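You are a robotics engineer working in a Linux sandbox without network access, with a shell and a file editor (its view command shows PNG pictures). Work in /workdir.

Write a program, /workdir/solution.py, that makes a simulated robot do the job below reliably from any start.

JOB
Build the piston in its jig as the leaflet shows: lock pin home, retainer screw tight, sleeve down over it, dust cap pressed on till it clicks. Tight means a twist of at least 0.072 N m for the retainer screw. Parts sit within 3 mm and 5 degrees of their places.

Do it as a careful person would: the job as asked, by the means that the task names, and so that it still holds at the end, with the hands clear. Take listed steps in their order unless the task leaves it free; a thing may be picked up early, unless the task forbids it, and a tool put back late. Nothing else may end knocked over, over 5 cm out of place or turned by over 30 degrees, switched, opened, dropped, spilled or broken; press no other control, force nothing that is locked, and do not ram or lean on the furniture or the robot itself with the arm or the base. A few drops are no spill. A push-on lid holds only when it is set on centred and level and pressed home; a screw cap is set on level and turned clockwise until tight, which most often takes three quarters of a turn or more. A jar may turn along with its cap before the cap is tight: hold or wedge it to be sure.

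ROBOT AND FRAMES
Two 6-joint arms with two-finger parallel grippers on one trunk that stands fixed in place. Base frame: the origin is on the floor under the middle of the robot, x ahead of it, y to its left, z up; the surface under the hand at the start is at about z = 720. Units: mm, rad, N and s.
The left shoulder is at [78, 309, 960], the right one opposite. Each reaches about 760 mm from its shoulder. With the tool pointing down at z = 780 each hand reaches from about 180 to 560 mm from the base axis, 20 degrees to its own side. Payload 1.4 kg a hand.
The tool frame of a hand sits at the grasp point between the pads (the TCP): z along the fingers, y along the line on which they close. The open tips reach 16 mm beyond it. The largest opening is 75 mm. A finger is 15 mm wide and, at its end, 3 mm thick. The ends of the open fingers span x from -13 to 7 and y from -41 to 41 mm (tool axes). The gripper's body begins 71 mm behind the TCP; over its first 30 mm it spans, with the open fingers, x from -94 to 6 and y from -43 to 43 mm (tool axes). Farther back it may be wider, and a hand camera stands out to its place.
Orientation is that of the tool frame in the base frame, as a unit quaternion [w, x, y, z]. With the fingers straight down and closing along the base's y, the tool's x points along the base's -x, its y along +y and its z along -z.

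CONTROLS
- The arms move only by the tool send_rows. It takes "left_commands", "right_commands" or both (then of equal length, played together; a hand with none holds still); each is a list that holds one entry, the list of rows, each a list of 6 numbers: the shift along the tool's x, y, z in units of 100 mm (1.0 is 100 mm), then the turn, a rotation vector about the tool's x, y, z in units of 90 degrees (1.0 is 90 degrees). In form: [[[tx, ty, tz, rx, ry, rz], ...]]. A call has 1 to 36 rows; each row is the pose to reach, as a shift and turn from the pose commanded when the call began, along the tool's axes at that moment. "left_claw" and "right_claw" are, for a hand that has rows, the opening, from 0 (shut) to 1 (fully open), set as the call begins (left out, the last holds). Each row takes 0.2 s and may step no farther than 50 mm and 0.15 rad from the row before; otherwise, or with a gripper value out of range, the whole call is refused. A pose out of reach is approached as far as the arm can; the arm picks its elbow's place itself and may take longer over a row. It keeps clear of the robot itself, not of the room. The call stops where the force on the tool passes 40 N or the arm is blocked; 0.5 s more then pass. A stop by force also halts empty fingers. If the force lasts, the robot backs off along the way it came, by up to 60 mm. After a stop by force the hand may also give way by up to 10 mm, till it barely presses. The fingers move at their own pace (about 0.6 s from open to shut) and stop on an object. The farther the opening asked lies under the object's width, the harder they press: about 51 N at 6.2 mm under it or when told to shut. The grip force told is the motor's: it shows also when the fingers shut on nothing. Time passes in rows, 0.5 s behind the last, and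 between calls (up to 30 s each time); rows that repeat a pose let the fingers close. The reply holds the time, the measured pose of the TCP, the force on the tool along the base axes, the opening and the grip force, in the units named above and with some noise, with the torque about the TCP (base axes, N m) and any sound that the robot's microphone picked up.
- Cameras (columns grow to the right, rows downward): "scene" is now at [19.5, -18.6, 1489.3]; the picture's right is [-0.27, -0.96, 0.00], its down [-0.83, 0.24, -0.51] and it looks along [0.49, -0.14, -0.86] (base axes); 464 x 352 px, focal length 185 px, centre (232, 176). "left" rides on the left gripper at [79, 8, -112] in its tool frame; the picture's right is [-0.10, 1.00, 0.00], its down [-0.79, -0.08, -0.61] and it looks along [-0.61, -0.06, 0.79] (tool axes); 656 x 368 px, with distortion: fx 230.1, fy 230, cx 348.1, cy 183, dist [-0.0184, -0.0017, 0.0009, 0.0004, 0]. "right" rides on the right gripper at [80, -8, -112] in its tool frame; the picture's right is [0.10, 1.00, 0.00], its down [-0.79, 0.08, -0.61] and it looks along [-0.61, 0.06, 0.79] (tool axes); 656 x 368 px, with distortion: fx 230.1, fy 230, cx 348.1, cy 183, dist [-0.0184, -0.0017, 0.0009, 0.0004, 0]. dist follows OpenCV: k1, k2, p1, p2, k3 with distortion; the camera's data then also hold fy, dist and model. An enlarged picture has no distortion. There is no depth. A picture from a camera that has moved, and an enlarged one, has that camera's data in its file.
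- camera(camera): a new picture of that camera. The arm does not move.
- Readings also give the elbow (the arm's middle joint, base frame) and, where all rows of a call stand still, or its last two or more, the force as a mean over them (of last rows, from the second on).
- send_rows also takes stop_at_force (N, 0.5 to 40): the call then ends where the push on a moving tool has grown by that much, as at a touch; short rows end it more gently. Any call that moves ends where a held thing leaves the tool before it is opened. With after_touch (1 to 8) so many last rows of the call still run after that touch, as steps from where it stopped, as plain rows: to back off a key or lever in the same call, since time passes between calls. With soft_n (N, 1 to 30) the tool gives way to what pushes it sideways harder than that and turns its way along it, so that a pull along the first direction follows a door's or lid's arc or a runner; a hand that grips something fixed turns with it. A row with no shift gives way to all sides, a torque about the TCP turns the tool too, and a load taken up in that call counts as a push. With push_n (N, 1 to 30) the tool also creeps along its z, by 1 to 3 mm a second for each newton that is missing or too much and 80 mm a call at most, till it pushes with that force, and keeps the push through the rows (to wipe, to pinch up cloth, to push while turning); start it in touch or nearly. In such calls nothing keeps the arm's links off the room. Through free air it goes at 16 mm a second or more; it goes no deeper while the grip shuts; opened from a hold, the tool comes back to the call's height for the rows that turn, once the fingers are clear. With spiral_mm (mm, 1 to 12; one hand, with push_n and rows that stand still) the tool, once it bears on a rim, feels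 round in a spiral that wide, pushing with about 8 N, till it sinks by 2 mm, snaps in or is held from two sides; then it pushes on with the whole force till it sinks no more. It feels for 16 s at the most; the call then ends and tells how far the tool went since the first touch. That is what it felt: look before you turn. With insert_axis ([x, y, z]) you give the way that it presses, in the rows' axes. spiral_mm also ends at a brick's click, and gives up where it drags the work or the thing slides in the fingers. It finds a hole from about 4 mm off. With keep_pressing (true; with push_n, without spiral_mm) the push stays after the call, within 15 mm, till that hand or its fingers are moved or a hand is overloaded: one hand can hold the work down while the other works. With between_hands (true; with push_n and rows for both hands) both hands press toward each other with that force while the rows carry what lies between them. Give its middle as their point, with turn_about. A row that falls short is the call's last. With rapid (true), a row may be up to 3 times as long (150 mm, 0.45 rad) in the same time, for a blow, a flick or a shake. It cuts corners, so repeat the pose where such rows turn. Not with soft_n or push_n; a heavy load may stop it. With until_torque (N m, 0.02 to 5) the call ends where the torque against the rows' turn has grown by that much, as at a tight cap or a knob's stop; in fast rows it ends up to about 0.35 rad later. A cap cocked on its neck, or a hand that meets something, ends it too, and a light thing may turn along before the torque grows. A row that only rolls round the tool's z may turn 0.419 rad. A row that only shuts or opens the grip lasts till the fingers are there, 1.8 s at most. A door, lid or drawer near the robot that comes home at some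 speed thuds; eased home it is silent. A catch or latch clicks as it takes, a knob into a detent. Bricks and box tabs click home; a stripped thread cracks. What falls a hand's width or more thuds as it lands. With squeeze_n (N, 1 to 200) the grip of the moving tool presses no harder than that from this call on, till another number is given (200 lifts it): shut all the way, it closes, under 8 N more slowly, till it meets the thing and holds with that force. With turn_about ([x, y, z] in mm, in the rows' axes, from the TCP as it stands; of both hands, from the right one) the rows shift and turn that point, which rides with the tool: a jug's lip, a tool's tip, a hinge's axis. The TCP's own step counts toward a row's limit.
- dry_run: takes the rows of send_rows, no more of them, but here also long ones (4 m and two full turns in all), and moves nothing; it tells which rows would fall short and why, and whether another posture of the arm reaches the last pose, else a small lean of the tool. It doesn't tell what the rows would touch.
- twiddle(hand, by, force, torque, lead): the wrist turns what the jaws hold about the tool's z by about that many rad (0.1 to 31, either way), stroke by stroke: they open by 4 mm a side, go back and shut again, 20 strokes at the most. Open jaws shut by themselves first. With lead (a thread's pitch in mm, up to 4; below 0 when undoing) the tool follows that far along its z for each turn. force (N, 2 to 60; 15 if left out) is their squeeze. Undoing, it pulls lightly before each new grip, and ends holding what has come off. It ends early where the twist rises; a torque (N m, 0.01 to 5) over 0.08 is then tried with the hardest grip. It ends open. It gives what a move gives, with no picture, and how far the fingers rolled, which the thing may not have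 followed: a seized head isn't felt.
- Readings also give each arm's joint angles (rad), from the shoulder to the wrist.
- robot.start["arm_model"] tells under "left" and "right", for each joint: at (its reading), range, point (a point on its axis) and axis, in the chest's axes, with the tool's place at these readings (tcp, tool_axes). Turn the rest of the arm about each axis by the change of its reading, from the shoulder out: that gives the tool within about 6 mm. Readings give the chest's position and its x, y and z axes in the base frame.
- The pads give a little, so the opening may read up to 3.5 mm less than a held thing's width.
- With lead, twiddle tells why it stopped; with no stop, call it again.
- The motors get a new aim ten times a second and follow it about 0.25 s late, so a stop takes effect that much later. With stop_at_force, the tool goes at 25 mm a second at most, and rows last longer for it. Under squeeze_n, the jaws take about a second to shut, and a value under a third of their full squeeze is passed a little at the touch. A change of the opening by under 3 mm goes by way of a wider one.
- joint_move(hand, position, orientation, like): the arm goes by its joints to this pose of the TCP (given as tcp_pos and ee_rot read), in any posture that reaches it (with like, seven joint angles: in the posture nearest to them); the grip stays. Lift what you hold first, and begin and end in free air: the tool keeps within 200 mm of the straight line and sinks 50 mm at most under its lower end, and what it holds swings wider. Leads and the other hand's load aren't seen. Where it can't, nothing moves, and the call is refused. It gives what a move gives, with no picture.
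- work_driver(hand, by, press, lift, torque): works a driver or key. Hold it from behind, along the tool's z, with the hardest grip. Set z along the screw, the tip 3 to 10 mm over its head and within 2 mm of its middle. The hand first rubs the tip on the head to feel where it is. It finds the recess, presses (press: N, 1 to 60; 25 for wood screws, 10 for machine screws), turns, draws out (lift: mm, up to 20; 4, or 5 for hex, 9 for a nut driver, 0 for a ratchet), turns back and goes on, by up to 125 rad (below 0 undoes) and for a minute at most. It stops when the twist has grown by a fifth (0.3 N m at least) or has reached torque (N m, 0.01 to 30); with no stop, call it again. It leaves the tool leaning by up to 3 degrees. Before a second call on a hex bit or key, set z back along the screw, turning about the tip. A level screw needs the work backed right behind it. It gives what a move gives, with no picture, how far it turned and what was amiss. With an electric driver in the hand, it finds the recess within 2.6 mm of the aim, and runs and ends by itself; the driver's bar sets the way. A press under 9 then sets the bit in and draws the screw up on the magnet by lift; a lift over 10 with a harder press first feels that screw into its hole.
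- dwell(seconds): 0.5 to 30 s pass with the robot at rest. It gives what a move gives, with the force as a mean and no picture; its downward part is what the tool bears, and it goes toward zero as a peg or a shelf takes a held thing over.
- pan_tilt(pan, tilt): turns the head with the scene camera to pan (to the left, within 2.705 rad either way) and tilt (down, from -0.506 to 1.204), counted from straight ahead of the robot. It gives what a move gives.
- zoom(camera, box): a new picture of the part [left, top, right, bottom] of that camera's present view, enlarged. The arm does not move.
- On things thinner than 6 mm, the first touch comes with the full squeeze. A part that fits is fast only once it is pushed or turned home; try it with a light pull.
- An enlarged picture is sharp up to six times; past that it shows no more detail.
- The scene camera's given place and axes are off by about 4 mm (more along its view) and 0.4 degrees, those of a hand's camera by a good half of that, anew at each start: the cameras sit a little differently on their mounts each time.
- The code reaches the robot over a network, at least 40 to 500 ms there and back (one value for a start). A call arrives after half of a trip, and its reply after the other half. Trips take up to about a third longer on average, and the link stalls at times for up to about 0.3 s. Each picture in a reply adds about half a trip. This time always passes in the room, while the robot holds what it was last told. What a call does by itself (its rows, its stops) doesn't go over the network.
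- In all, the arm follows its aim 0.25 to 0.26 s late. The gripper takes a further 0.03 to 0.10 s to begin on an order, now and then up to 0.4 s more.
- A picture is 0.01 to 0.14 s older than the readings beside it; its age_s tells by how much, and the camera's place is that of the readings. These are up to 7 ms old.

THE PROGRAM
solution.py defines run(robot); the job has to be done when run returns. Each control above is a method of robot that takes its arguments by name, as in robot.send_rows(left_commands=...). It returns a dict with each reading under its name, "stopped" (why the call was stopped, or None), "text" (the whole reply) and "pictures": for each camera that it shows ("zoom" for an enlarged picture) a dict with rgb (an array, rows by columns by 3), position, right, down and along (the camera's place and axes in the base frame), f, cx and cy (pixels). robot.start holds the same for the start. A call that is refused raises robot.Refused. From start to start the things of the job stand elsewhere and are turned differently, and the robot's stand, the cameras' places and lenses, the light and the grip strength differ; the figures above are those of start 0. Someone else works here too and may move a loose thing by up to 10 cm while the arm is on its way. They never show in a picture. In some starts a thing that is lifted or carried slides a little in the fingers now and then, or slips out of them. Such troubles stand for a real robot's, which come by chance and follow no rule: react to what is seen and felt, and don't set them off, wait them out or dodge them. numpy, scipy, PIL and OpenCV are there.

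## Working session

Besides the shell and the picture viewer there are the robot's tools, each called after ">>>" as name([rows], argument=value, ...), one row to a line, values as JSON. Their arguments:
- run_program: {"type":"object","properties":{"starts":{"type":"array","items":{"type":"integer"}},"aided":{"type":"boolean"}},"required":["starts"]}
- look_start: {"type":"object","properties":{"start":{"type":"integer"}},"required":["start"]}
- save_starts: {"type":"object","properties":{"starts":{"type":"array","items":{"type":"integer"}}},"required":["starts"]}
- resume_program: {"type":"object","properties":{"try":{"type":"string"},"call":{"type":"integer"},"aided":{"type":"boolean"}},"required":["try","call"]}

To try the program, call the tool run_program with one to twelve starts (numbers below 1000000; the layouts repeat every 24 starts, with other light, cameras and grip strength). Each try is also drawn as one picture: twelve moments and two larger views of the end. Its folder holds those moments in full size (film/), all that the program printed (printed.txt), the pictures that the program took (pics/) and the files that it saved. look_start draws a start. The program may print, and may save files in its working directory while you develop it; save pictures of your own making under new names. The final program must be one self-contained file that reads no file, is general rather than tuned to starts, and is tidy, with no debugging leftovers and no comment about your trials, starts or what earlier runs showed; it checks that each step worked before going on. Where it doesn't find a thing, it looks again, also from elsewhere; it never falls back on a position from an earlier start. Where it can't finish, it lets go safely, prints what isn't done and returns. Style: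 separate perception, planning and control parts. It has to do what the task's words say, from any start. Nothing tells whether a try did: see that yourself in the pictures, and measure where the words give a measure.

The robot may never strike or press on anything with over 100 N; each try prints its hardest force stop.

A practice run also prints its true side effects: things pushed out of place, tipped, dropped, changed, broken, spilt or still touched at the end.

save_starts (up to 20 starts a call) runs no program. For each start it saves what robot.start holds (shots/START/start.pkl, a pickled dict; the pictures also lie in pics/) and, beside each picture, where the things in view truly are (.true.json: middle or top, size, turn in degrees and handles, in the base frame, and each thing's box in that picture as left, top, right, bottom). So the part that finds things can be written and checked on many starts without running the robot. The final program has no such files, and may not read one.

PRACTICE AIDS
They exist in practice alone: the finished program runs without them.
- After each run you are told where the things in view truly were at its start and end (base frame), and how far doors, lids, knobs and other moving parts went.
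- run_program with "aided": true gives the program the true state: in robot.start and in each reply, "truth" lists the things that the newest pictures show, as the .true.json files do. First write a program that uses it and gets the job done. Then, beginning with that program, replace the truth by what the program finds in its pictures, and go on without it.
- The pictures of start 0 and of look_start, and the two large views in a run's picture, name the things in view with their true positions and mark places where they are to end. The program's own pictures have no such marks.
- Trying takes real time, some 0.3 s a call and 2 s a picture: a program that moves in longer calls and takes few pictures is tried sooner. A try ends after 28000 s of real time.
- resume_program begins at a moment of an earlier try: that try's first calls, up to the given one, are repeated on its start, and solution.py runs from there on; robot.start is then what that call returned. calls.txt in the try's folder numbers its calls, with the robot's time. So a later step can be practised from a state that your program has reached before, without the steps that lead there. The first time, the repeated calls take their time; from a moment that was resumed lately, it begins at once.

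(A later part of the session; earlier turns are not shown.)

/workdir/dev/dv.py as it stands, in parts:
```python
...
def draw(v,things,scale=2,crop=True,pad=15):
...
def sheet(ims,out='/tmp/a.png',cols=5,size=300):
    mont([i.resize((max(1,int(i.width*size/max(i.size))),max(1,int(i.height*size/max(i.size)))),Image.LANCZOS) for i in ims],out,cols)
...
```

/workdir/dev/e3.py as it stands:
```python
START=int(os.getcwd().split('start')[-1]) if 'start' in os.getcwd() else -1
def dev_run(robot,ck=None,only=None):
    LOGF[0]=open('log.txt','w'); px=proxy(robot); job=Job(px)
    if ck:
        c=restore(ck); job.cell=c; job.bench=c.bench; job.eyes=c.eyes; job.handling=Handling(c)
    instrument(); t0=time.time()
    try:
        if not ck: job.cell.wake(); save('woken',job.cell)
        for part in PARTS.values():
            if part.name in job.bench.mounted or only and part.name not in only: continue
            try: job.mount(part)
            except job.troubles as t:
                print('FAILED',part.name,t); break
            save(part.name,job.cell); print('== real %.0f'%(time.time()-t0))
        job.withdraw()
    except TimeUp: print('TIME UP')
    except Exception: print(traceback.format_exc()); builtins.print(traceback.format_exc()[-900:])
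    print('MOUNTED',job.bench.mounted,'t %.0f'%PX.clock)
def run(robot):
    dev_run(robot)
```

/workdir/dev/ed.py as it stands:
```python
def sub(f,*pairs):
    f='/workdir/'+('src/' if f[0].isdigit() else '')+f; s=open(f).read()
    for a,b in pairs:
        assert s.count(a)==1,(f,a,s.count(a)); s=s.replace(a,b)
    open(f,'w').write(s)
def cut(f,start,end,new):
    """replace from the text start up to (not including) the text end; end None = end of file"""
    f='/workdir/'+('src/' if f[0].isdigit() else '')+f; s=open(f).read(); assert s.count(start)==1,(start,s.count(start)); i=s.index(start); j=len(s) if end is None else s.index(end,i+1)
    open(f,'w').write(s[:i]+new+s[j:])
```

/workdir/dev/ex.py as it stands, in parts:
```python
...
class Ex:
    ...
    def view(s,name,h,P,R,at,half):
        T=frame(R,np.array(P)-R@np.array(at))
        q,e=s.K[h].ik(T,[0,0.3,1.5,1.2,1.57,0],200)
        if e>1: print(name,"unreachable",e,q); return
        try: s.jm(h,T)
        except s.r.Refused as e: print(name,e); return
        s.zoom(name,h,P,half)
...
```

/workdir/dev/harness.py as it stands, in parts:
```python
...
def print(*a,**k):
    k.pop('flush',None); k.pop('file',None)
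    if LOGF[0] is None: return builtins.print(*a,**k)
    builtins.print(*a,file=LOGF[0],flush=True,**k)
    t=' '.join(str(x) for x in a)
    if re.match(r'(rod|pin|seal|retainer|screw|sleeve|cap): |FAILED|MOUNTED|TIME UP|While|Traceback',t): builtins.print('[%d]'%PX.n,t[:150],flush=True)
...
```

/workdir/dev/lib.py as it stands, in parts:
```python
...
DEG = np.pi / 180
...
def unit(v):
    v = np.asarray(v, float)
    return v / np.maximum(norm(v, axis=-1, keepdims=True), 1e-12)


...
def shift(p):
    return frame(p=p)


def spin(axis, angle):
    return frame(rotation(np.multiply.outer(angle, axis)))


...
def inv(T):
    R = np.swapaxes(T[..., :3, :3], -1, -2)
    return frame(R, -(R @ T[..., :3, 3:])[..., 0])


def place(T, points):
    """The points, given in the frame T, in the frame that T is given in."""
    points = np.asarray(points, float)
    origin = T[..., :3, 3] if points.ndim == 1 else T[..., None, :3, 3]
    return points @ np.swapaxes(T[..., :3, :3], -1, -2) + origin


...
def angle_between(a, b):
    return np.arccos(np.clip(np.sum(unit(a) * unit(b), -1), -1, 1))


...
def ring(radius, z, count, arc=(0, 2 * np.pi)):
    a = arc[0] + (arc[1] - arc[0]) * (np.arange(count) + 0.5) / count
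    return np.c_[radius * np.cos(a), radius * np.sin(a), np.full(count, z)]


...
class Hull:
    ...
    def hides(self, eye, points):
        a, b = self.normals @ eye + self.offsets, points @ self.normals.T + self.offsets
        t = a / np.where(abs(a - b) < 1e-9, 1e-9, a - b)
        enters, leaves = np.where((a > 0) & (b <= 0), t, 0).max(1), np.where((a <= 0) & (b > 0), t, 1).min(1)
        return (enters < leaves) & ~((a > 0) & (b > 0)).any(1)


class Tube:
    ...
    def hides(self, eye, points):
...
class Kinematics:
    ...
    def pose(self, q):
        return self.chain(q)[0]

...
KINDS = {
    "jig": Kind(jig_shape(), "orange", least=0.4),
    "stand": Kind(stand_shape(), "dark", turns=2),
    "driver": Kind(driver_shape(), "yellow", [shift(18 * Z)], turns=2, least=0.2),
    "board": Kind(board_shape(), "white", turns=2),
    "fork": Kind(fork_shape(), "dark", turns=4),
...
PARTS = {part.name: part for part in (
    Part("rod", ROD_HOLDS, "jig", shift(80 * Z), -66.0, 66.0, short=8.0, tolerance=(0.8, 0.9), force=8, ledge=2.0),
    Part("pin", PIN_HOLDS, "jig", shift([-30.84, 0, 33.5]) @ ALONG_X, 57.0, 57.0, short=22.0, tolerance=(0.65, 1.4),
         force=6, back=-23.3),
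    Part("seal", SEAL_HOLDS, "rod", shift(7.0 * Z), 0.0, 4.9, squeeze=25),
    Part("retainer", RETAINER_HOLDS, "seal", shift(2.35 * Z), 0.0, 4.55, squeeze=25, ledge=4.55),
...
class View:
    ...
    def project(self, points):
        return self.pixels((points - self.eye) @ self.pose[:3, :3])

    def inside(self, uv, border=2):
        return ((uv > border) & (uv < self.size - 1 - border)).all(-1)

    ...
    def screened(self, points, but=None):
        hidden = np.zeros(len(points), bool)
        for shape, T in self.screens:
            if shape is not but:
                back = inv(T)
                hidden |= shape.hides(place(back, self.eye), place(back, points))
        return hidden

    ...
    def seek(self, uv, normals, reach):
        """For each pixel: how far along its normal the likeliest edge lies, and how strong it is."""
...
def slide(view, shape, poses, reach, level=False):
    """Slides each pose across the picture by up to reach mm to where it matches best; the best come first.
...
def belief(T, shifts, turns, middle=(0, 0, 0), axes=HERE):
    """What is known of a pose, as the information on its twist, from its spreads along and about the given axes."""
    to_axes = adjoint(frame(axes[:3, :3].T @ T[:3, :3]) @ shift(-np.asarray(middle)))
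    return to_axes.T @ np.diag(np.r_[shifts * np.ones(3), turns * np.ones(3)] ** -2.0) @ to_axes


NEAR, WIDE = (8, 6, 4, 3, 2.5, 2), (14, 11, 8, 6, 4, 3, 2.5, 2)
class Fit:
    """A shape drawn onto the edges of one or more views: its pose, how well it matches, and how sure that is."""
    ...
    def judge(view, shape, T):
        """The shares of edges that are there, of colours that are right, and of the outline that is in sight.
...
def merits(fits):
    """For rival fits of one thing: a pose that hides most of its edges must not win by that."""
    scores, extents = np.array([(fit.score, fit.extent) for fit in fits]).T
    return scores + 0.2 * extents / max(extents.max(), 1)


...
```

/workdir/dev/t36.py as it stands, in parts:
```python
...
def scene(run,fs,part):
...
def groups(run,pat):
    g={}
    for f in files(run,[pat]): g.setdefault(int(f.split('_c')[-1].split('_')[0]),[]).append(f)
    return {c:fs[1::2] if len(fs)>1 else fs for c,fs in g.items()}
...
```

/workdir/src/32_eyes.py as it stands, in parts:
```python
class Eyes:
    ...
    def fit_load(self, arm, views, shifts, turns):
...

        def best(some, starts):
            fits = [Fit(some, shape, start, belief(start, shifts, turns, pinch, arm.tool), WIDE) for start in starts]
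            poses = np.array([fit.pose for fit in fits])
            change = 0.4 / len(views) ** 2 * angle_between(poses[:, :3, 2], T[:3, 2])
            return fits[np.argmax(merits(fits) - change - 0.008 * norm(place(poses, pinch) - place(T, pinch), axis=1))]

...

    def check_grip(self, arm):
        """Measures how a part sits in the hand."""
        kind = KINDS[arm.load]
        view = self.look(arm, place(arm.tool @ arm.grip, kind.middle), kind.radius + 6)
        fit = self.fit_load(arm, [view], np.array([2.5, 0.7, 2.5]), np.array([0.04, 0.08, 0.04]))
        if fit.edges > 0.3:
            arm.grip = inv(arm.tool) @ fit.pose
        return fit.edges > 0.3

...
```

```bash
cd /workdir/dev; cat > t38.py <<'EOF'
from t36 import *
part=PARTS['screw']; shape=KINDS['screw'].shape
THR=np.vstack([ring(2.45,z,28) for z in np.arange(-10.2,-0.5,0.6)])
def threads(view,T):
    P=place(T,THR); uv=view.project(P); eye=place(inv(T),view.eye)
    facing=np.sum(unit(THR*[1,1,0])*unit((eye-THR)*[1,1,0]),1)
    ok=(facing>0.1)&view.inside(uv)&~view.screened(P,shape)&~shape.hides(eye,THR)
    if ok.sum()<10: return 0
    n=unit(view.project(P[ok]+0.1*T[:3,2])-uv[ok]); st=view.seek(uv[ok],n,3)[1]
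    return np.average(st/(st+0.05),weights=facing[ok])
ims=[]
for run,c in [('26',304),('26',315),('29',306),('29',342),('29',356),('27',307),('35',332),('35',355),('31',509),('30',356)]:
    fs=groups('030_start'+run,'*_me_screw_*')[c]
    e,b,views,extra,old=scene(run,fs,part); T=old[-1][1]
    ray=unit(place(T,[0,0,-8])-views[0].eye); D=np.arange(-6,6.1,.5)
    th=np.array([threads(views[1],shift(d*ray)@T) for d in D]); ed=np.array([Fit.judge(views[1],shape,shift(d*ray)@T)[0] for d in D])
    print(run,c,'thr',' '.join('%2d'%(x*100) for x in th),'best',D[th.argmax()]); print('       edg',' '.join('%2d'%(x*100) for x in ed),'best',D[ed.argmax()])
    v=views[1]; u=v.project(place(T,[0,0,-6])); k=3
    ims.append(draw(v,[(shape,T),(shape,shift(D[th.argmax()]*ray)@T)],k,False).crop(tuple(int(x*k) for x in (u[0]-55,u[1]-55,u[0]+55,u[1]+55))))
sheet(ims,cols=5,size=260)
EOF
python3 t38.py
```

```text
26 304 thr 57 61 65 70 71 72 73 71 69 68 69 68 66 60 59 57 53 50 49 47 43 42 38 34 30 best -3.0
       edg 49 48 47 44 47 51 48 51 24 31 30 28 46 34 23 36 38 35 34 34 33 27 29 29 25 best -3.5
26 315 thr 54 57 63 65 62 61 60 63 65 62 63 65 64 64 61 61 57 56 54 50 46 44 39 34 32 best -2.0
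       edg 42 51 45 43 44 44 47 48 28 34 33 27 48 37 31 36 40 39 34 38 33 31 31 32 33 best -5.5
29 306 thr 45 44 48 50 54 55 59 59 62 61 63 64 65 67 68 68 64 59 56 53 49 46 42 39 38 best 1.0
       edg 46 48 42 46 52 47 42 37 38 40 38 40 47 32 31 28 41 26 45 40 35 31 33 36 36 best -4.0
29 342 thr 39 40 41 41 43 47 48 48 52 54 58 61 61 61 60 59 58 57 56 55 55 53 51 47 43 best 0.0
       edg 43 48 45 48 47 37 40 46 44 45 41 46 59 54 49 38 44 37 36 30 32 31 34 26 36 best 0.0
29 356 thr 41 38 41 44 47 48 49 53 56 58 60 62 62 63 62 59 57 54 54 55 54 52 49 45 43 best 0.5
       edg 49 47 49 45 43 40 45 46 43 40 50 57 57 43 32 40 49 39 32 33 33 33 31 35 29 best -0.5
27 307 thr 38 39 42 45 49 53 58 60 62 62 60 56 53 50 49 47 45 41 37 33 31 29 27 28 29 best -1.5
       edg 36 32 38 39 38 43 36 38 37 49 29 28 50 42 24 27 35 23 28 28 30 31 37 33 34 best 0.0
35 332 thr 38 45 53 65 66 65 65 68 69 67 65 62 60 56 52 48 44 41 40 41 40 41 40 38 36 best -2.0
       edg 41 43 50 48 51 45 44 45 61 51 40 35 42 34 37 35 30 38 40 28 46 34 35 25 27 best -2.0
35 355 thr 51 50 53 60 70 76 75 73 72 73 69 69 69 66 64 61 56 55 51 50 47 45 43 43 40 best -3.5
       edg 41 43 48 50 50 39 41 37 39 38 45 27 48 28 27 32 39 51 31 27 21 32 34 30 33 best 2.5
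31 509 thr 26 30 34 38 42 46 52 56 60 63 65 68 65 64 58 52 48 42 40 36 34 31 29 29 29 best -0.5
       edg 32 33 40 45 41 42 48 37 40 46 44 26 50 27 25 31 32 24 24 35 32 31 29 33 26 best 0.0
30 356 thr 66 66 65 63 59 56 55 52 51 48 44 44 42 39 38 36 35 35 35 35 35 34 34 34 33 best -6.0
       edg 35 29 58 29 43 41 40 31 33 36 26 32 32 30 25 31 28 28 29 29 31 25 26 24 26 best -5.0
```

View /tmp/a.png

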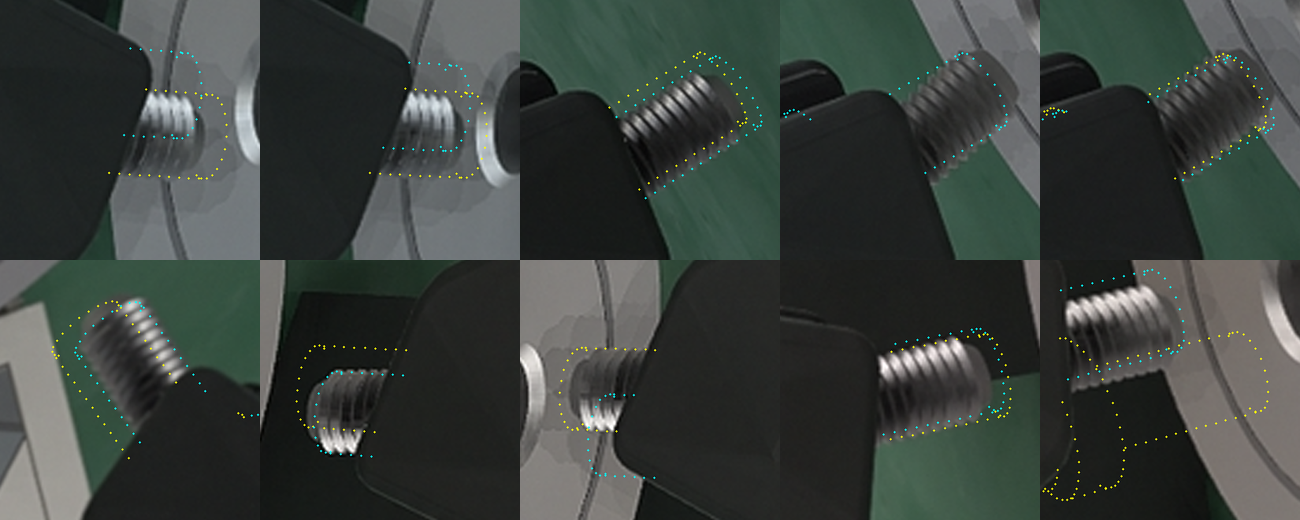

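```bash
cd /workdir/dev; python3 - <<'EOF'
from ed import *
cut('32_eyes.py','        def best(some, starts)','    def check_grip','''        def best(some, starts, bonus):
            """The fit from the first start is kept unless another is better by the bonus."""
            fits = [Fit(some, shape, start, belief(start, shifts, turns, pinch, arm.tool), WIDE) for start in starts]
            turned = np.array([angle_between(fit.pose[:3, 2], T[:3, 2]) for fit in fits])
            index = np.argmax(merits(fits) - 0.25 * turned + bonus * (np.arange(len(fits)) == 0))
            return fits[index], fits[index].pose if index else starts[0]

        pivots = arm.tool @ shift(9 * Z) @ spin(Y, np.arange(-36, 37, 3) * DEG) @ shift(-9 * Z) @ arm.grip
        fit, start = best(views[:1], [T, *slide(views[0], shape, pivots, 8)[:4]], 0.03 * len(views))
        if len(views) > 1:
            depths = np.outer([0, -2, 2, -4, 4, -6, 6], unit(start[:3, 3] - views[0].eye))
            fit, start = best(views, shift(depths) @ start, 0.06)
        return fit

''')
EOF
cd ..; python3 build.py lib; cd dev; (time python3 t36.py 26,29,30 screw me > /tmp/o1.txt) 2>&1 | grep real & python3 t36.py 27,31,32,35 screw me > /tmp/o2.txt; wait; cat /tmp/o1.txt /tmp/o2.txt | sed -E 's/stack .*prior/prior/'
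```

```text
real	1m18.051s
26 298 prior [ 2.8 -0.7 24. ] [-0.  0.] old [ 1.3  0.2 24.5] [ 3. -2.] NEW [ 1.5  0.1 25.7] [-1.  1.] sc 0.54 ext 23
26 321 prior [-1.2  0.8  6.2] [ 3. -1.] old [-10.2   5.7   8.9] [ 25. -15.] NEW [-1.2  0.9  6.3] [ 2. -1.] sc 0.65 ext 35
26 329 prior [ 3.6  0.  24.1] [-0.  0.] old [ 9.6 -2.9 26.9] [-16.   9.] NEW [ 9.7 -2.9 26.8] [-16.   9.] sc 0.50 ext 20
26 349 prior [-1.1  1.   6.4] [ 1. -2.] old [-10.5   5.1  10. ] [ 26. -15.] NEW [-1.2  1.1  6.4] [ 1. -1.] sc 0.65 ext 35
26 357 prior [ 0.6  0.5 22.9] [-0.  0.] old [ 6.7 -3.3 24.4] [-18.  10.] NEW [ 7.3 -2.1 23.7] [-10.   5.] sc 0.48 ext 16
26 363 prior [-0.4 -1.  13.9] [-0.  0.] old [-0.1 -1.4 13.6] [1. 1.] NEW [ 1.3 -0.3 12.6] [ 8. -4.] sc 0.47 ext 16
26 377 prior [ 0.5 -2.2  6.8] [-0.  0.] old [-2.9  1.   7.5] [ 8. -5.] NEW [-1.2  0.1  6.9] [ 7. -5.] sc 0.61 ext 23
29 306 prior [ 4.  -0.3 30.2] [-0.  1.] old [ 3.2  0.8 31. ] [ 2. -1.] NEW [ 4.7 -1.3 28.8] [0. 1.] sc 0.47 ext 24
29 327 prior [-0.4  0.2  4.6] [0. 0.] old [-3.2  5.2  3.6] [  7. -12.] NEW [-0.6  0.2  4.6] [ 1. -0.] sc 0.62 ext 33
29 334 prior [ 2.1 -3.  24.7] [-0.  1.] old [ 3.  -7.  28.4] [-7. 16.] NEW [ 4.1 -6.2 27.1] [-5.  7.] sc 0.44 ext 21
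29 342 prior [ 1.3 -1.2 17.4] [-0.  1.] old [ 1.  -0.7 17.3] [ 1. -0.] NEW [ 1.2  0.4 15.8] [  6. -11.] sc 0.50 ext 20
29 351 prior [ 1.3 -0.1 17.1] [ 1. -1.] old [ 1.6 -0.5 16.8] [ 2. -0.] NEW [ 1.5  1.2 16.3] [  5. -10.] sc 0.49 ext 20
29 363 prior [-1.1  0.6  6.2] [ 0. -0.] old [-1.3  1.3  6.9] [ 0. -2.] NEW [-1.3  1.5  6.2] [ 2. -4.] sc 0.60 ext 32
30 343 prior [0.9 1.  4.8] [ 1. -0.] old [ 8.  -9.7  8.6] [-15.  18.] NEW [0.9 1.  4.8] [ 0. -0.] sc 0.60 ext 29
30 351 prior [-0.1  0.  18.1] [ 0. -0.] old [-3.7  7.2 14.5] [ 10. -11.] NEW [-3.6  7.2 14.7] [  9. -11.] sc 0.46 ext 18
30 356 prior [ 3.6 -2.6 16.3] [-1.  0.] old [ 3.1 -2.  16.6] [ 0. -1.] NEW [ 0.5  0.6 19.7] [-0. -0.] sc 0.53 ext 24
30 362 prior [ 1.4 -3.8 16.2] [-0.  1.] old [ 1.4 -3.8 16.4] [-1.  1.] NEW [-0.3 -2.1 18.1] [-0.  1.] sc 0.52 ext 23
30 369 prior [ 2.  -2.1  3.3] [-0. -0.] old [0.5 1.7 1.1] [ 2. -3.] NEW [-0.5  0.5  6.1] [-0. -1.] sc 0.53 ext 18
31 522 prior [ 1.  -1.4 17.3] [0. 1.] old [ 1.3 -1.4 17. ] [0. 1.] NEW [ 0.6 -0.8 17. ] [ 3. -2.] sc 0.48 ext 21
31 529 prior [-0.7  0.6  5.4] [ 1. -0.] old [-4.7  4.1  5.4] [ 15. -10.] NEW [-0.9  0.7  5.3] [ 1. -1.] sc 0.60 ext 32
31 536 prior [-2.2 -0.8 21.3] [ 1. -0.] old [ 2.  -4.3 22.8] [-15.   9.] NEW [ 2.  -4.3 22.5] [-13.   8.] sc 0.51 ext 22
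31 555 prior [0.3 0.1 5.3] [-0.  0.] old [ 9.2 -4.9  9.1] [-25.  15.] NEW [0.1 0.2 5.3] [ 0. -0.] sc 0.61 ext 33
31 593 prior [ 0.8 -0.1 23.3] [-1.  0.] old [ 0.5 -0.  22.7] [-1. -4.] NEW [ 0.5 -0.  23.2] [ 0. -0.] sc 0.41 ext 15
31 601 prior [-1.3  0.4 13.3] [-1. -1.] old [-1.   1.3 12.9] [-1. -1.] NEW [-1.7  1.   7.6] [-1. -1.] sc 0.48 ext 18
31 607 prior [-0.9  0.  14.3] [-1. -1.] old [-0.7  0.1 14.3] [-2. -1.] NEW [-0.7  0.1 14.3] [-2. -1.] sc 0.47 ext 18
31 615 prior [-0.2  0.1 18.6] [-1. -1.] old [ 0.2  0.2 18.6] [-3. -1.] NEW [-0.5  0.1 12.6] [-2. -0.] sc 0.48 ext 16
31 626 prior [-3.8 -3.3  6.4] [0. 0.] old [-4.  -3.4  6.1] [1. 1.] NEW [-4.  -3.4  6.1] [1. 1.] sc 0.44 ext 15
32 396 prior [-0.1  0.1  5.5] [ 2. -2.] old [0.5 0.2 4.9] [ 0. -0.] NEW [-0.3  0.3  5.5] [ 3. -3.] sc 0.55 ext 27
35 332 prior [-3.9  0.8 25.7] [1. 1.] old [-4.   0.8 25.8] [0. 1.] NEW [-5.3  0.2 26.7] [1. 1.] sc 0.53 ext 22
35 341 prior [ 1.9 -0.8 16.7] [-1.  0.] old [ 1.5 -0.9 16.9] [-1.  0.] NEW [ 0.3 -1.5 17.6] [0. 1.] sc 0.55 ext 22
35 362 prior [1.1 1.1 7.5] [-0. -0.] old [-10.   -3.4  10.4] [28. 10.] NEW [0.9 1.  7.7] [ 0. -0.] sc 0.64 ext 35
35 370 prior [ 2.5  2.1 27.1] [-1. -0.] old [ 2.4  1.8 27.6] [ 0. -0.] NEW [13.2  6.4 31.4] [-31. -11.] sc 0.48 ext 20
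35 377 prior [ 0.9 -2.1 15.8] [1. 1.] old [ 9.3  1.5 18.8] [-25.  -9.] NEW [ 9.4  1.5 18.9] [-26.  -9.] sc 0.48 ext 20
35 383 prior [ 1.2  2.5 15.8] [-1.  0.] old [ 1.   2.3 15.7] [-0.  1.] NEW [ 2.8  3.1 14.6] [-2.  0.] sc 0.51 ext 21
35 397 prior [-2.9 -0.4  8.2] [0. 0.] old [-10.2  -3.6  10.3] [20.  8.] NEW [-2.8 -0.4  8.2] [-0.  0.] sc 0.62 ext 33
35 404 prior [ 0.9  3.2 27.9] [-0. -0.] old [ 0.4  3.  27.9] [ 1. -1.] NEW [ 7.6  6.2 29.2] [-21.  -8.] sc 0.42 ext 19
35 410 prior [ 0.  -1.  14.9] [-0. -0.] old [ 7.1  2.2 17. ] [-24.  -9.] NEW [10.6  3.7 16.5] [-25.  -9.] sc 0.52 ext 21
35 425 prior [ 1.1  0.4 17.2] [-0.  0.] old [ 1.1  0.4 16.9] [1. 1.] NEW [ 3.8  1.6 15.3] [-1. -0.] sc 0.54 ext 22
35 438 prior [ 2.5  0.2 25.8] [-1.  0.] old [ 5.4  1.6 24.7] [-4. -2.] NEW [ 5.3  1.6 23.8] [-1. -0.] sc 0.46 ext 21
35 458 prior [-0.8 -0.1  7.8] [ 0. -0.] old [-10.2  -4.   10.2] [28. 10.] NEW [-1.8 -0.5  7.7] [4. 1.] sc 0.65 ext 35
35 466 prior [ 5.   2.4 29.9] [-1. -0.] old [13.4  6.1 33.4] [-28. -11.] NEW [13.3  6.1 33.3] [-28. -11.] sc 0.43 ext 20
35 484 prior [-0.8 -0.3  7.1] [0. 0.] old [-14.   -6.9  12.7] [28. 11.] NEW [-1.2 -0.4  7. ] [2. 1.] sc 0.59 ext 32
35 492 prior [ 5.9  2.6 29.7] [-1. -0.] old [20.6  6.3 32.9] [-28.  -8.] NEW [20.9 10.3 32.9] [-29. -12.] sc 0.48 ext 20
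35 500 prior [ 1.2 -0.4 15.3] [-0.  0.] old [ 1.5 -0.1 15. ] [-0. -1.] NEW [ 0.8  1.8 15.2] [-2.  1.] sc 0.50 ext 18
35 505 prior [ 2.7  1.2 16.2] [-0. -1.] old [ 2.8  1.2 15.9] [-0. -1.] NEW [ 1.4  4.2 15.9] [ 2. -2.] sc 0.47 ext 21
35 512 prior [ 1.8  0.9 11.2] [-0. -1.] old [ 1.6  0.9 11. ] [ 1. -1.] NEW [-0.3  3.7 11.6] [ 3. -2.] sc 0.51 ext 22
35 521 prior [ 1.9 -2.5  6. ] [-0.  1.] old [-4.3 -2.9 10.3] [26. 12.] NEW [-4.8 -3.2 10.7] [28. 12.] sc 0.51 ext 17
```

```bash
cd /workdir; wc -l src/*.py dev/harness.py dev/e3.py; ls runs | tail -12
```

```text
    26 src/00_head.py
   109 src/10_geometry.py
   134 src/20_shapes.py
   184 src/21_things.py
    77 src/22_kinematics.py
   236 src/23_parts.py
   101 src/24_arm_model.py
   260 src/30_vision.py
   123 src/31_find.py
   313 src/32_eyes.py
   153 src/40_planner.py
   226 src/41_grasps.py
   275 src/50_arm.py
   120 src/60_cell.py
   106 src/61_handling.py
   176 src/62_fitting.py
   101 src/70_job.py
   139 dev/harness.py
    20 dev/e3.py
  2879 total
028_start10
028_start2
028_start4
029_start0
030_start25
030_start26
030_start27
030_start29
030_start30
030_start31
030_start32
030_start35
```

```bash
cd /workdir; cat src/32_eyes.py
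```

```text
class Eyes:
    """Takes the pictures and turns them into views of the bench."""

    def __init__(self, robot, bench, arms):
        self.robot, self.bench, self.arms = robot, bench, arms
        self.head, self.first_view, self.first_poses = None, None, {}
        self.refuted, self.last_seen = [], {}

    def screens(self):
        """All that can stand in a camera's way."""
        hands = [(hand_shape(round(arm.width)), arm.tool) for arm in self.arms]
        loads = [(self.bench.shapes[arm.load], arm.tool @ arm.grip) for arm in self.arms if arm.load]
        return self.bench.things() + hands + loads

    def zoom(self, camera, box):
        return self.robot.zoom(camera=camera, box=[int(round(b)) for b in box])["pictures"]["zoom"]

    def face_bench(self, pan):
        self.robot.pan_tilt(pan=pan, tilt=1.0)
        picture = self.robot.camera(camera="scene")["pictures"]["scene"]
        self.head = View(picture["rgb"], picture["f"], (picture["cx"], picture["cy"]), camera_pose(picture))

    def overview(self, columns=3):
        """The bench as the head sees it, put together from enlarged pictures."""
        uv = self.head.project(np.array([[x, y, TABLE] for x in AREA[:, 0] for y in AREA[:, 1]]))
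        top, bottom = self.head.project(np.array([[700, 0, TABLE + 170], [AREA[0, 0], 0, TABLE]]))[:, 1]
        width = int(np.ceil(0.88 * np.ptp(uv[:, 0]) / columns / 29)) * 29
        height = width * 22 // 29
        rows = int(np.ceil((bottom - top) / height - 0.25))
        left, top = int(uv[:, 0].mean() - columns * width / 2), int(min(top, (top + bottom - rows * height) / 2 + 4))
        tiles = [[self.zoom("scene", [u, v, u + width, v + height]) for u in left + width * np.arange(columns)]
                 for v in top + height * np.arange(rows)]
        first = tiles[0][0]
        rgb = np.vstack([np.hstack([tile["rgb"] for tile in row]) for row in tiles])
        return View(rgb, first["f"], (first["cx"], first["cy"]), self.head.pose)

    def survey(self):
        """Looks for all things with the head's camera."""
        view, bench = self.overview(), self.bench
        leaflet = find_leaflet(view)
        bench.poses.clear()
        if leaflet:
            bench.add("leaflet", *leaflet)
        for name in KINDS:
            self.pick_out(view, name)
        bench.turn_board()
        self.first_view, self.first_poses = view, dict(bench.poses)

    def survey_again(self):
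        """Looks whether the loose things are still in their places, and finds those that are not; gives the view."""
        view, bench = self.overview(), self.bench
        for name in [name for name in ("board", *PARTS) if name in bench.poses and name not in bench.mounted]:
            kind, T, view.screens = KINDS[name], bench.poses[name], self.screens()
            view.dull[:] = 0
            fit = settle_on(view, kind, T[None], 6, height=3)
            if fit and fit.seen > 0.7 and fit.score < kind.least + 0.08:
                del bench.poses[name]
                self.pick_out(view, name)
                bench.poses.setdefault(name, T)
        bench.turn_board()
        return view

    def mark_known(self, view, name):
        """Marks what is known to be something else than the thing; a part may lie on the board."""
        view.screens = self.screens()
        beneath = self.bench.shapes["board"] if name in PARTS else None
        view.dull = grown(view.silhouette([thing for thing in view.screens if thing[0] is not beneath]), 2)

    def mark_unchanged(self, view, name):
        """Marks what an overview has in common with the first one, or what has moved but is known."""
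        shapes, poses, view.screens = self.bench.shapes, self.bench.poses, self.screens()
        changed = differences(view, self.first_view)
        if name in self.first_poses:
            changed |= view.silhouette([(shapes[name], self.first_poses[name])])
        parts = view.silhouette([(shapes[other], poses[other]) for other in PARTS if other in poses])
        view.dull = 1 - grown(changed, 2) | grown(parts, 2)

    def pick_out(self, view, name):
        """Looks in a view for a thing that lies as it is laid out."""
        kind = KINDS[name]
        self.mark_known(view, name)
        fits = find(view, kind, kind.rests, [kind.colour], 0.58 if kind.radius > 20 else 1)
        if fits and fits[0].score > kind.least:
            self.bench.poses[name] = fits[0].pose

    def likely_poses(self, view, name):
        """Where in a view a lost part may lie, the likeliest first; where a closer look has shown none comes last."""
        kind, ranked = KINDS[name], []
        for fit in find(view, kind, kind.fallen, dict.fromkeys([kind.colour, "metal"])):
            middle = place(fit.pose, kind.middle)
            refuted = any(other == name and norm(middle - point) < 15 for other, point in self.refuted)
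            score = fit.score * (1 - 0.7 * view.dull[view.silhouette([(kind.shape, fit.pose)]) > 0].mean())
            if score > 0.5 * kind.least:
                ranked.append((score + 0.1 * (norm(middle - self.last_seen.get(name, 0)) < 130) - 0.25 * refuted, fit.pose))
        return [T for _, T in sorted(ranked, key=lambda item: -item[0])]

    def forget(self, name, refuted=False):
        """Notes that a thing has to be looked for; refuted says that it is not where it was believed to be."""
        if name in self.bench.poses:
            if refuted:
                self.refuted.append((name, self.bench.middle(name)))
            else:
                self.last_seen[name] = self.bench.middle(name)
            del self.bench.poses[name]

    def look(self, arm, centre, radius):
        """An enlarged view of a ball from a hand's camera."""
        pose, lens = arm.camera, arm.lens
        local = place(inv(pose), centre)
        if local[2] < 0.3 * norm(local):
            raise Trouble(f"the {arm.side} camera does not face what it should see")
        middle = np.array([lens["cx"], lens["cy"]]) + lens["f"] * local[:2] / local[2]
        half = lens["size"] * np.clip(lens["f"] * radius * norm(local) / local[2] ** 2 / lens["size"][1], 1 / 12, 0.5)
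        middle = np.clip(middle, half, lens["size"] - half)
        picture = self.zoom(arm.side, np.r_[middle - half, middle + half])
        arm.read_camera(picture)
        view = View(picture["rgb"], picture["f"], (picture["cx"], picture["cy"]), arm.camera)
        view.screens = self.screens()
        return view

    def fit_mount(self, arm):
        """Finds where the camera sits on the hand from its picture of the open fingers."""
        fingers, mount = hand_shape(round(arm.width)), arm.model.mount
        view = self.look(arm, place(arm.tool, [0, 0, 4]), 36)
        view.pose, view.screens = mount, []
        fits = [Fit([view], fingers, T, belief(T, 2, 0.004, mount[:3, 3])) for T in slide(view, fingers, HERE[None], 7)]
        if fits and fits[0].edges > 0.3:
            arm.model.mount = inv(fits[0].pose) @ mount
        return bool(fits) and fits[0].edges > 0.3

    def sight_jig(self, arm, reach):
        """Teaches the arm's model with one picture of the jig, which may show up to reach mm off its place."""
        shape, jig = self.bench.shapes["jig"], self.bench.poses["jig"]
        view = self.look(arm, place(jig, 35 * Z), 72 + reach)
        turned = shift(jig[:3, 3]) @ spin(view.pose[:3, 2], np.array([0, -1, 1]) * reach * 0.1 * DEG) @ frame(jig[:3, :3])
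        fits = [Fit([view], shape, T, belief(T, 15, 0.1), WIDE)
                for T in slide(view, shape, turned, reach)[:2]]
        fit = max(fits, key=lambda f: f.score, default=None)
        if fit is None or fit.edges < 0.42:
            return False
        arm.model.learn(arm.posture, jig @ inv(fit.pose) @ view.pose, jig, fit.information)
        return True

    def register(self, arm, view):
        """Sets a view, and the arm that took it, true on the jig."""
        shape, jig = self.bench.shapes["jig"], self.bench.poses["jig"]
        turn = adjoint(frame(jig[:3, :3].T))
        prior = np.linalg.inv(turn @ arm.model.doubt(arm.posture, jig[:3, 3], 3) @ turn.T)
        fits = [Fit([view], shape, jig, prior)]
        if fits[0].edges < 0.55:
            fits += [Fit([view], shape, T, prior, anchor=jig) for T in slide(view, shape, jig[None], 14)]
        fit = max(fits, key=lambda f: f.edges)
        if fit.edges < 0.35:
            raise Trouble(f"the {arm.side} camera does not make out the jig")
        view.pose = jig @ inv(fit.pose) @ view.pose
        arm.model.set_true(arm.posture, view.pose @ inv(arm.model.mount))
        view.screens = self.screens()
        return fit

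    def examine(self, arm, name, fallen=False):
        """Finds a loose thing anew in a hand's picture, near where it is believed to lie; a fallen one may lie any way."""
        kind, T, middle = KINDS[name], self.bench.poses[name], self.bench.middle(name)
        reach = 25 if fallen else 12
        arm.model.trim = np.zeros(6)
        view = self.look(arm, middle, kind.radius + reach)
        turns = np.arange(-21, 22, 3) * DEG if len(kind.headings(T)) > 1 else np.zeros(1)
        fits = [] if fallen else [settle_on(view, kind, swung(T, middle, turns), reach, height=4)]
        if fallen or len(turns) > 1 and not (fits[0] and fits[0].score > 0.55):
            fits += [settle_on(view, kind, kind.lying(rest, middle, kind.headings(rest)), reach, height=4)
                     for rest in (kind.fallen if fallen else kind.rests)]
        fits = [fit for fit in fits if fit and fit.score > 0.28]
        if fallen:
            best = self.likeliest_fall(view, name, fits, tumbled(view, kind, middle, reach))
        else:
            best = max(fits, key=lambda fit: fit.score + 0.04 * (fit is fits[0]), default=None)
        if best:
            self.take_in(arm, name, best)
        return best

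    def likeliest_fall(self, view, name, laid, tilted):
        """Of the fits to a fallen thing, the one that explains the most of the picture and is borne by something."""
        kind, best, most = KINDS[name], None, 0
        longest = max([kind.radius] + [fit.extent for fit in laid + tilted])
        for fit in laid + tilted:
            share = accounts_for(view, kind, fit.pose, self.bench.middle(name))
            height, apart = self.bench.gaps(name, fit.pose)
            afloat = height if height < 5 else min(height, apart)
            merit = 0.6 * fit.score + 0.4 * fit.extent / longest + 0.5 * share - 0.035 * np.clip(abs(afloat) - 4, 0, 8)
            if fit in tilted:
                merit -= 0.05 if apart < 6 else 0.14
                fit.anchor = shift(-afloat * Z) @ fit.pose
            if merit > most and fit.score > 0.28 and fit.extent / kind.radius + 3 * share > 3.5:
                best, most = fit, merit
        return best

    def refine(self, arm, name):
        """A last look at a loose thing from close by; it counts only if it nearly bears out what is believed."""
        kind, T, middle = KINDS[name], self.bench.poses[name], self.bench.middle(name)
        view = self.look(arm, middle, kind.radius + 5)
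        prior = belief(T, 1.5, 0.015, kind.middle)
        fit = max((Fit([view], kind.shape, start, prior, WIDE) for start in [T, *slide(view, kind.shape, T[None], 4, True)]),
                  key=lambda f: f.score)
        if fit.score > 0.28 and fit.seen > 0.4 and norm(place(fit.pose, kind.middle) - middle) < 5:
            self.take_in(arm, name, fit)
        return fit

    def take_in(self, arm, name, fit):
        """Notes where a hand has seen a thing. Its height is known, so a small error in that is the arm's."""
        middle = KINDS[name].middle
        sunk = shift(np.clip(place(fit.anchor, middle) - place(fit.pose, middle), -4, 4) * Z)
        arm.model.set_true(arm.posture, sunk @ arm.tool)
        self.bench.poses[name] = sunk @ fit.pose

    def fit_load(self, arm, views, shifts, turns):
        """Fits what a hand holds; it may have slid, or turned about the line between the pads."""
        shape, T = self.bench.shapes[arm.load], arm.tool @ arm.grip
        pinch = place(inv(arm.grip), 9 * Z)
        views = [view for view in views if view.outline(shape, T)[4].sum() >= 20] or views[:1]

        def best(some, starts, bonus):
            """The fit from the first start is kept unless another is better by the bonus."""
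            fits = [Fit(some, shape, start, belief(start, shifts, turns, pinch, arm.tool), WIDE) for start in starts]
            turned = np.array([angle_between(fit.pose[:3, 2], T[:3, 2]) for fit in fits])
            index = np.argmax(merits(fits) - 0.25 * turned + bonus * (np.arange(len(fits)) == 0))
            return fits[index], fits[index].pose if index else starts[0]

        pivots = arm.tool @ shift(9 * Z) @ spin(Y, np.arange(-36, 37, 3) * DEG) @ shift(-9 * Z) @ arm.grip
        fit, start = best(views[:1], [T, *slide(views[0], shape, pivots, 8)[:4]], 0.03 * len(views))
        if len(views) > 1:
            depths = np.outer([0, -2, 2, -4, 4, -6, 6], unit(start[:3, 3] - views[0].eye))
            fit, start = best(views, shift(depths) @ start, 0.06)
        return fit

    def check_grip(self, arm):
        """Measures how a part sits in the hand."""
        kind = KINDS[arm.load]
        view = self.look(arm, place(arm.tool @ arm.grip, kind.middle), kind.radius + 6)
        fit = self.fit_load(arm, [view], np.array([2.5, 0.7, 2.5]), np.array([0.04, 0.08, 0.04]))
        if fit.edges > 0.3:
            arm.grip = inv(arm.tool) @ fit.pose
        return fit.edges > 0.3

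    def set_true(self, arm, toward=None):
        """Sets an arm true on a picture of the jig, which reaches out toward a point; gives whether that worked."""
        jig = place(self.bench.poses["jig"], 35 * Z)
        toward = jig if toward is None else toward
        try:
            self.register(arm, self.look(arm, (jig + toward) / 2, 60 + norm(jig - toward) / 2))
        except Trouble:
            return False
        return True

    def views_of(self, arms, point, radius):
        """Views of a ball near the jig from the hands that can be set true on the jig."""
        views = [self.look(arm, point, radius) for arm in arms if self.set_true(arm, point)]
        if not views:
            raise Trouble("no camera makes out the jig")
        for view in views:
            view.screens = self.screens()
        return views

    def follow_stack(self, name, views):
        """Refines the place of the stack, which has some play in the jig, on one of its parts."""
        if name != "jig":
            shape, T = self.bench.shapes[name], self.bench.poses[name]
            starts = [T] + [start for view in views for start in slide(view, shape, T[None], 5, True)]
            fits = [Fit(views, shape, start, belief(T, np.array([1.5, 1.5, 0.3]), 0.005)) for start in starts]
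            fit = max(fits, key=lambda f: f.edges + 0.03 * (f is fits[0]))
            if fit.edges > 0.4 and fit.seen > 0.15:
                self.bench.shift_stack((fit.pose - T)[:3, 3] * [1, 1, 0])
                for view in views:
                    view.screens = self.screens()
            return fit

    def inspect(self, arms, part):
        """Measures a part that is believed to be at or near its seat; forgets its place if it is not there."""
        kind = KINDS[part.name]
        views = self.views_of(arms, place(self.bench.poses[part.name], part.shown), min(kind.radius, 35) + 10)
        self.follow_stack(part.on, views)
        return self.fit_at_seat(part, views)

    def fit_at_seat(self, part, views):
        """Tells apart whether a part is home, stands before its seat or, if it is small, has toppled there."""
        kind, T, seat = KINDS[part.name], self.bench.poses[part.name], self.bench.seat(part)
        home = seat @ spin(Z, bearing((inv(seat) @ T)[:3, 0]))
        starts = np.array([T, home, part.before(home, part.short)])
        starts = [*starts, *(start for view in views for start in slide(view, kind.shape, starts, 8)[:2])]
        for upset in kind.upsets if kind.radius < 10 else []:
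            toppled = shift((seat[2, 3] - TABLE) * Z) @ kind.lying(upset, seat[:3, 3], kind.headings(upset))
            starts += [start for view in views for start in slide(view, kind.shape, toppled, 18, True)[:3]]
        fits = [Fit(views, kind.shape, start, belief(start, 1.5, 0.04), WIDE) for start in starts]
        fit = fits[merits(fits).argmax()]
        if fit.score > 0.22:
            self.bench.poses[part.name] = fit.pose
        else:
            del self.bench.poses[part.name]
        return fit

    def gauge_stack(self, arms):
        """Gives where the screw's seat is now."""
        self.follow_stack("retainer", self.views_of(arms, self.bench.seat(PARTS["screw"])[:3, 3], 30))
        return shift(self.bench.seat(PARTS["screw"])[:3, 3])

    def measure(self, arm, observers, part):
        """Measures where a held part is, and the thing that it goes onto, from two sides."""
        T, kind = arm.tool @ arm.grip, KINDS[part.name]
        size = min(kind.radius, 45)
        views = self.views_of([arm, *observers], place(T, part.tip + unit(kind.middle - part.tip) * 0.5 * size), size + 16)
        self.follow_stack(part.on, views)
        fit = self.fit_load(arm, views, 1.5, 0.04)
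        if fit.edges < 0.3:
            raise Trouble(f"the {part.name} is not to be seen in the hand")
        arm.grip = inv(arm.tool) @ fit.pose
```

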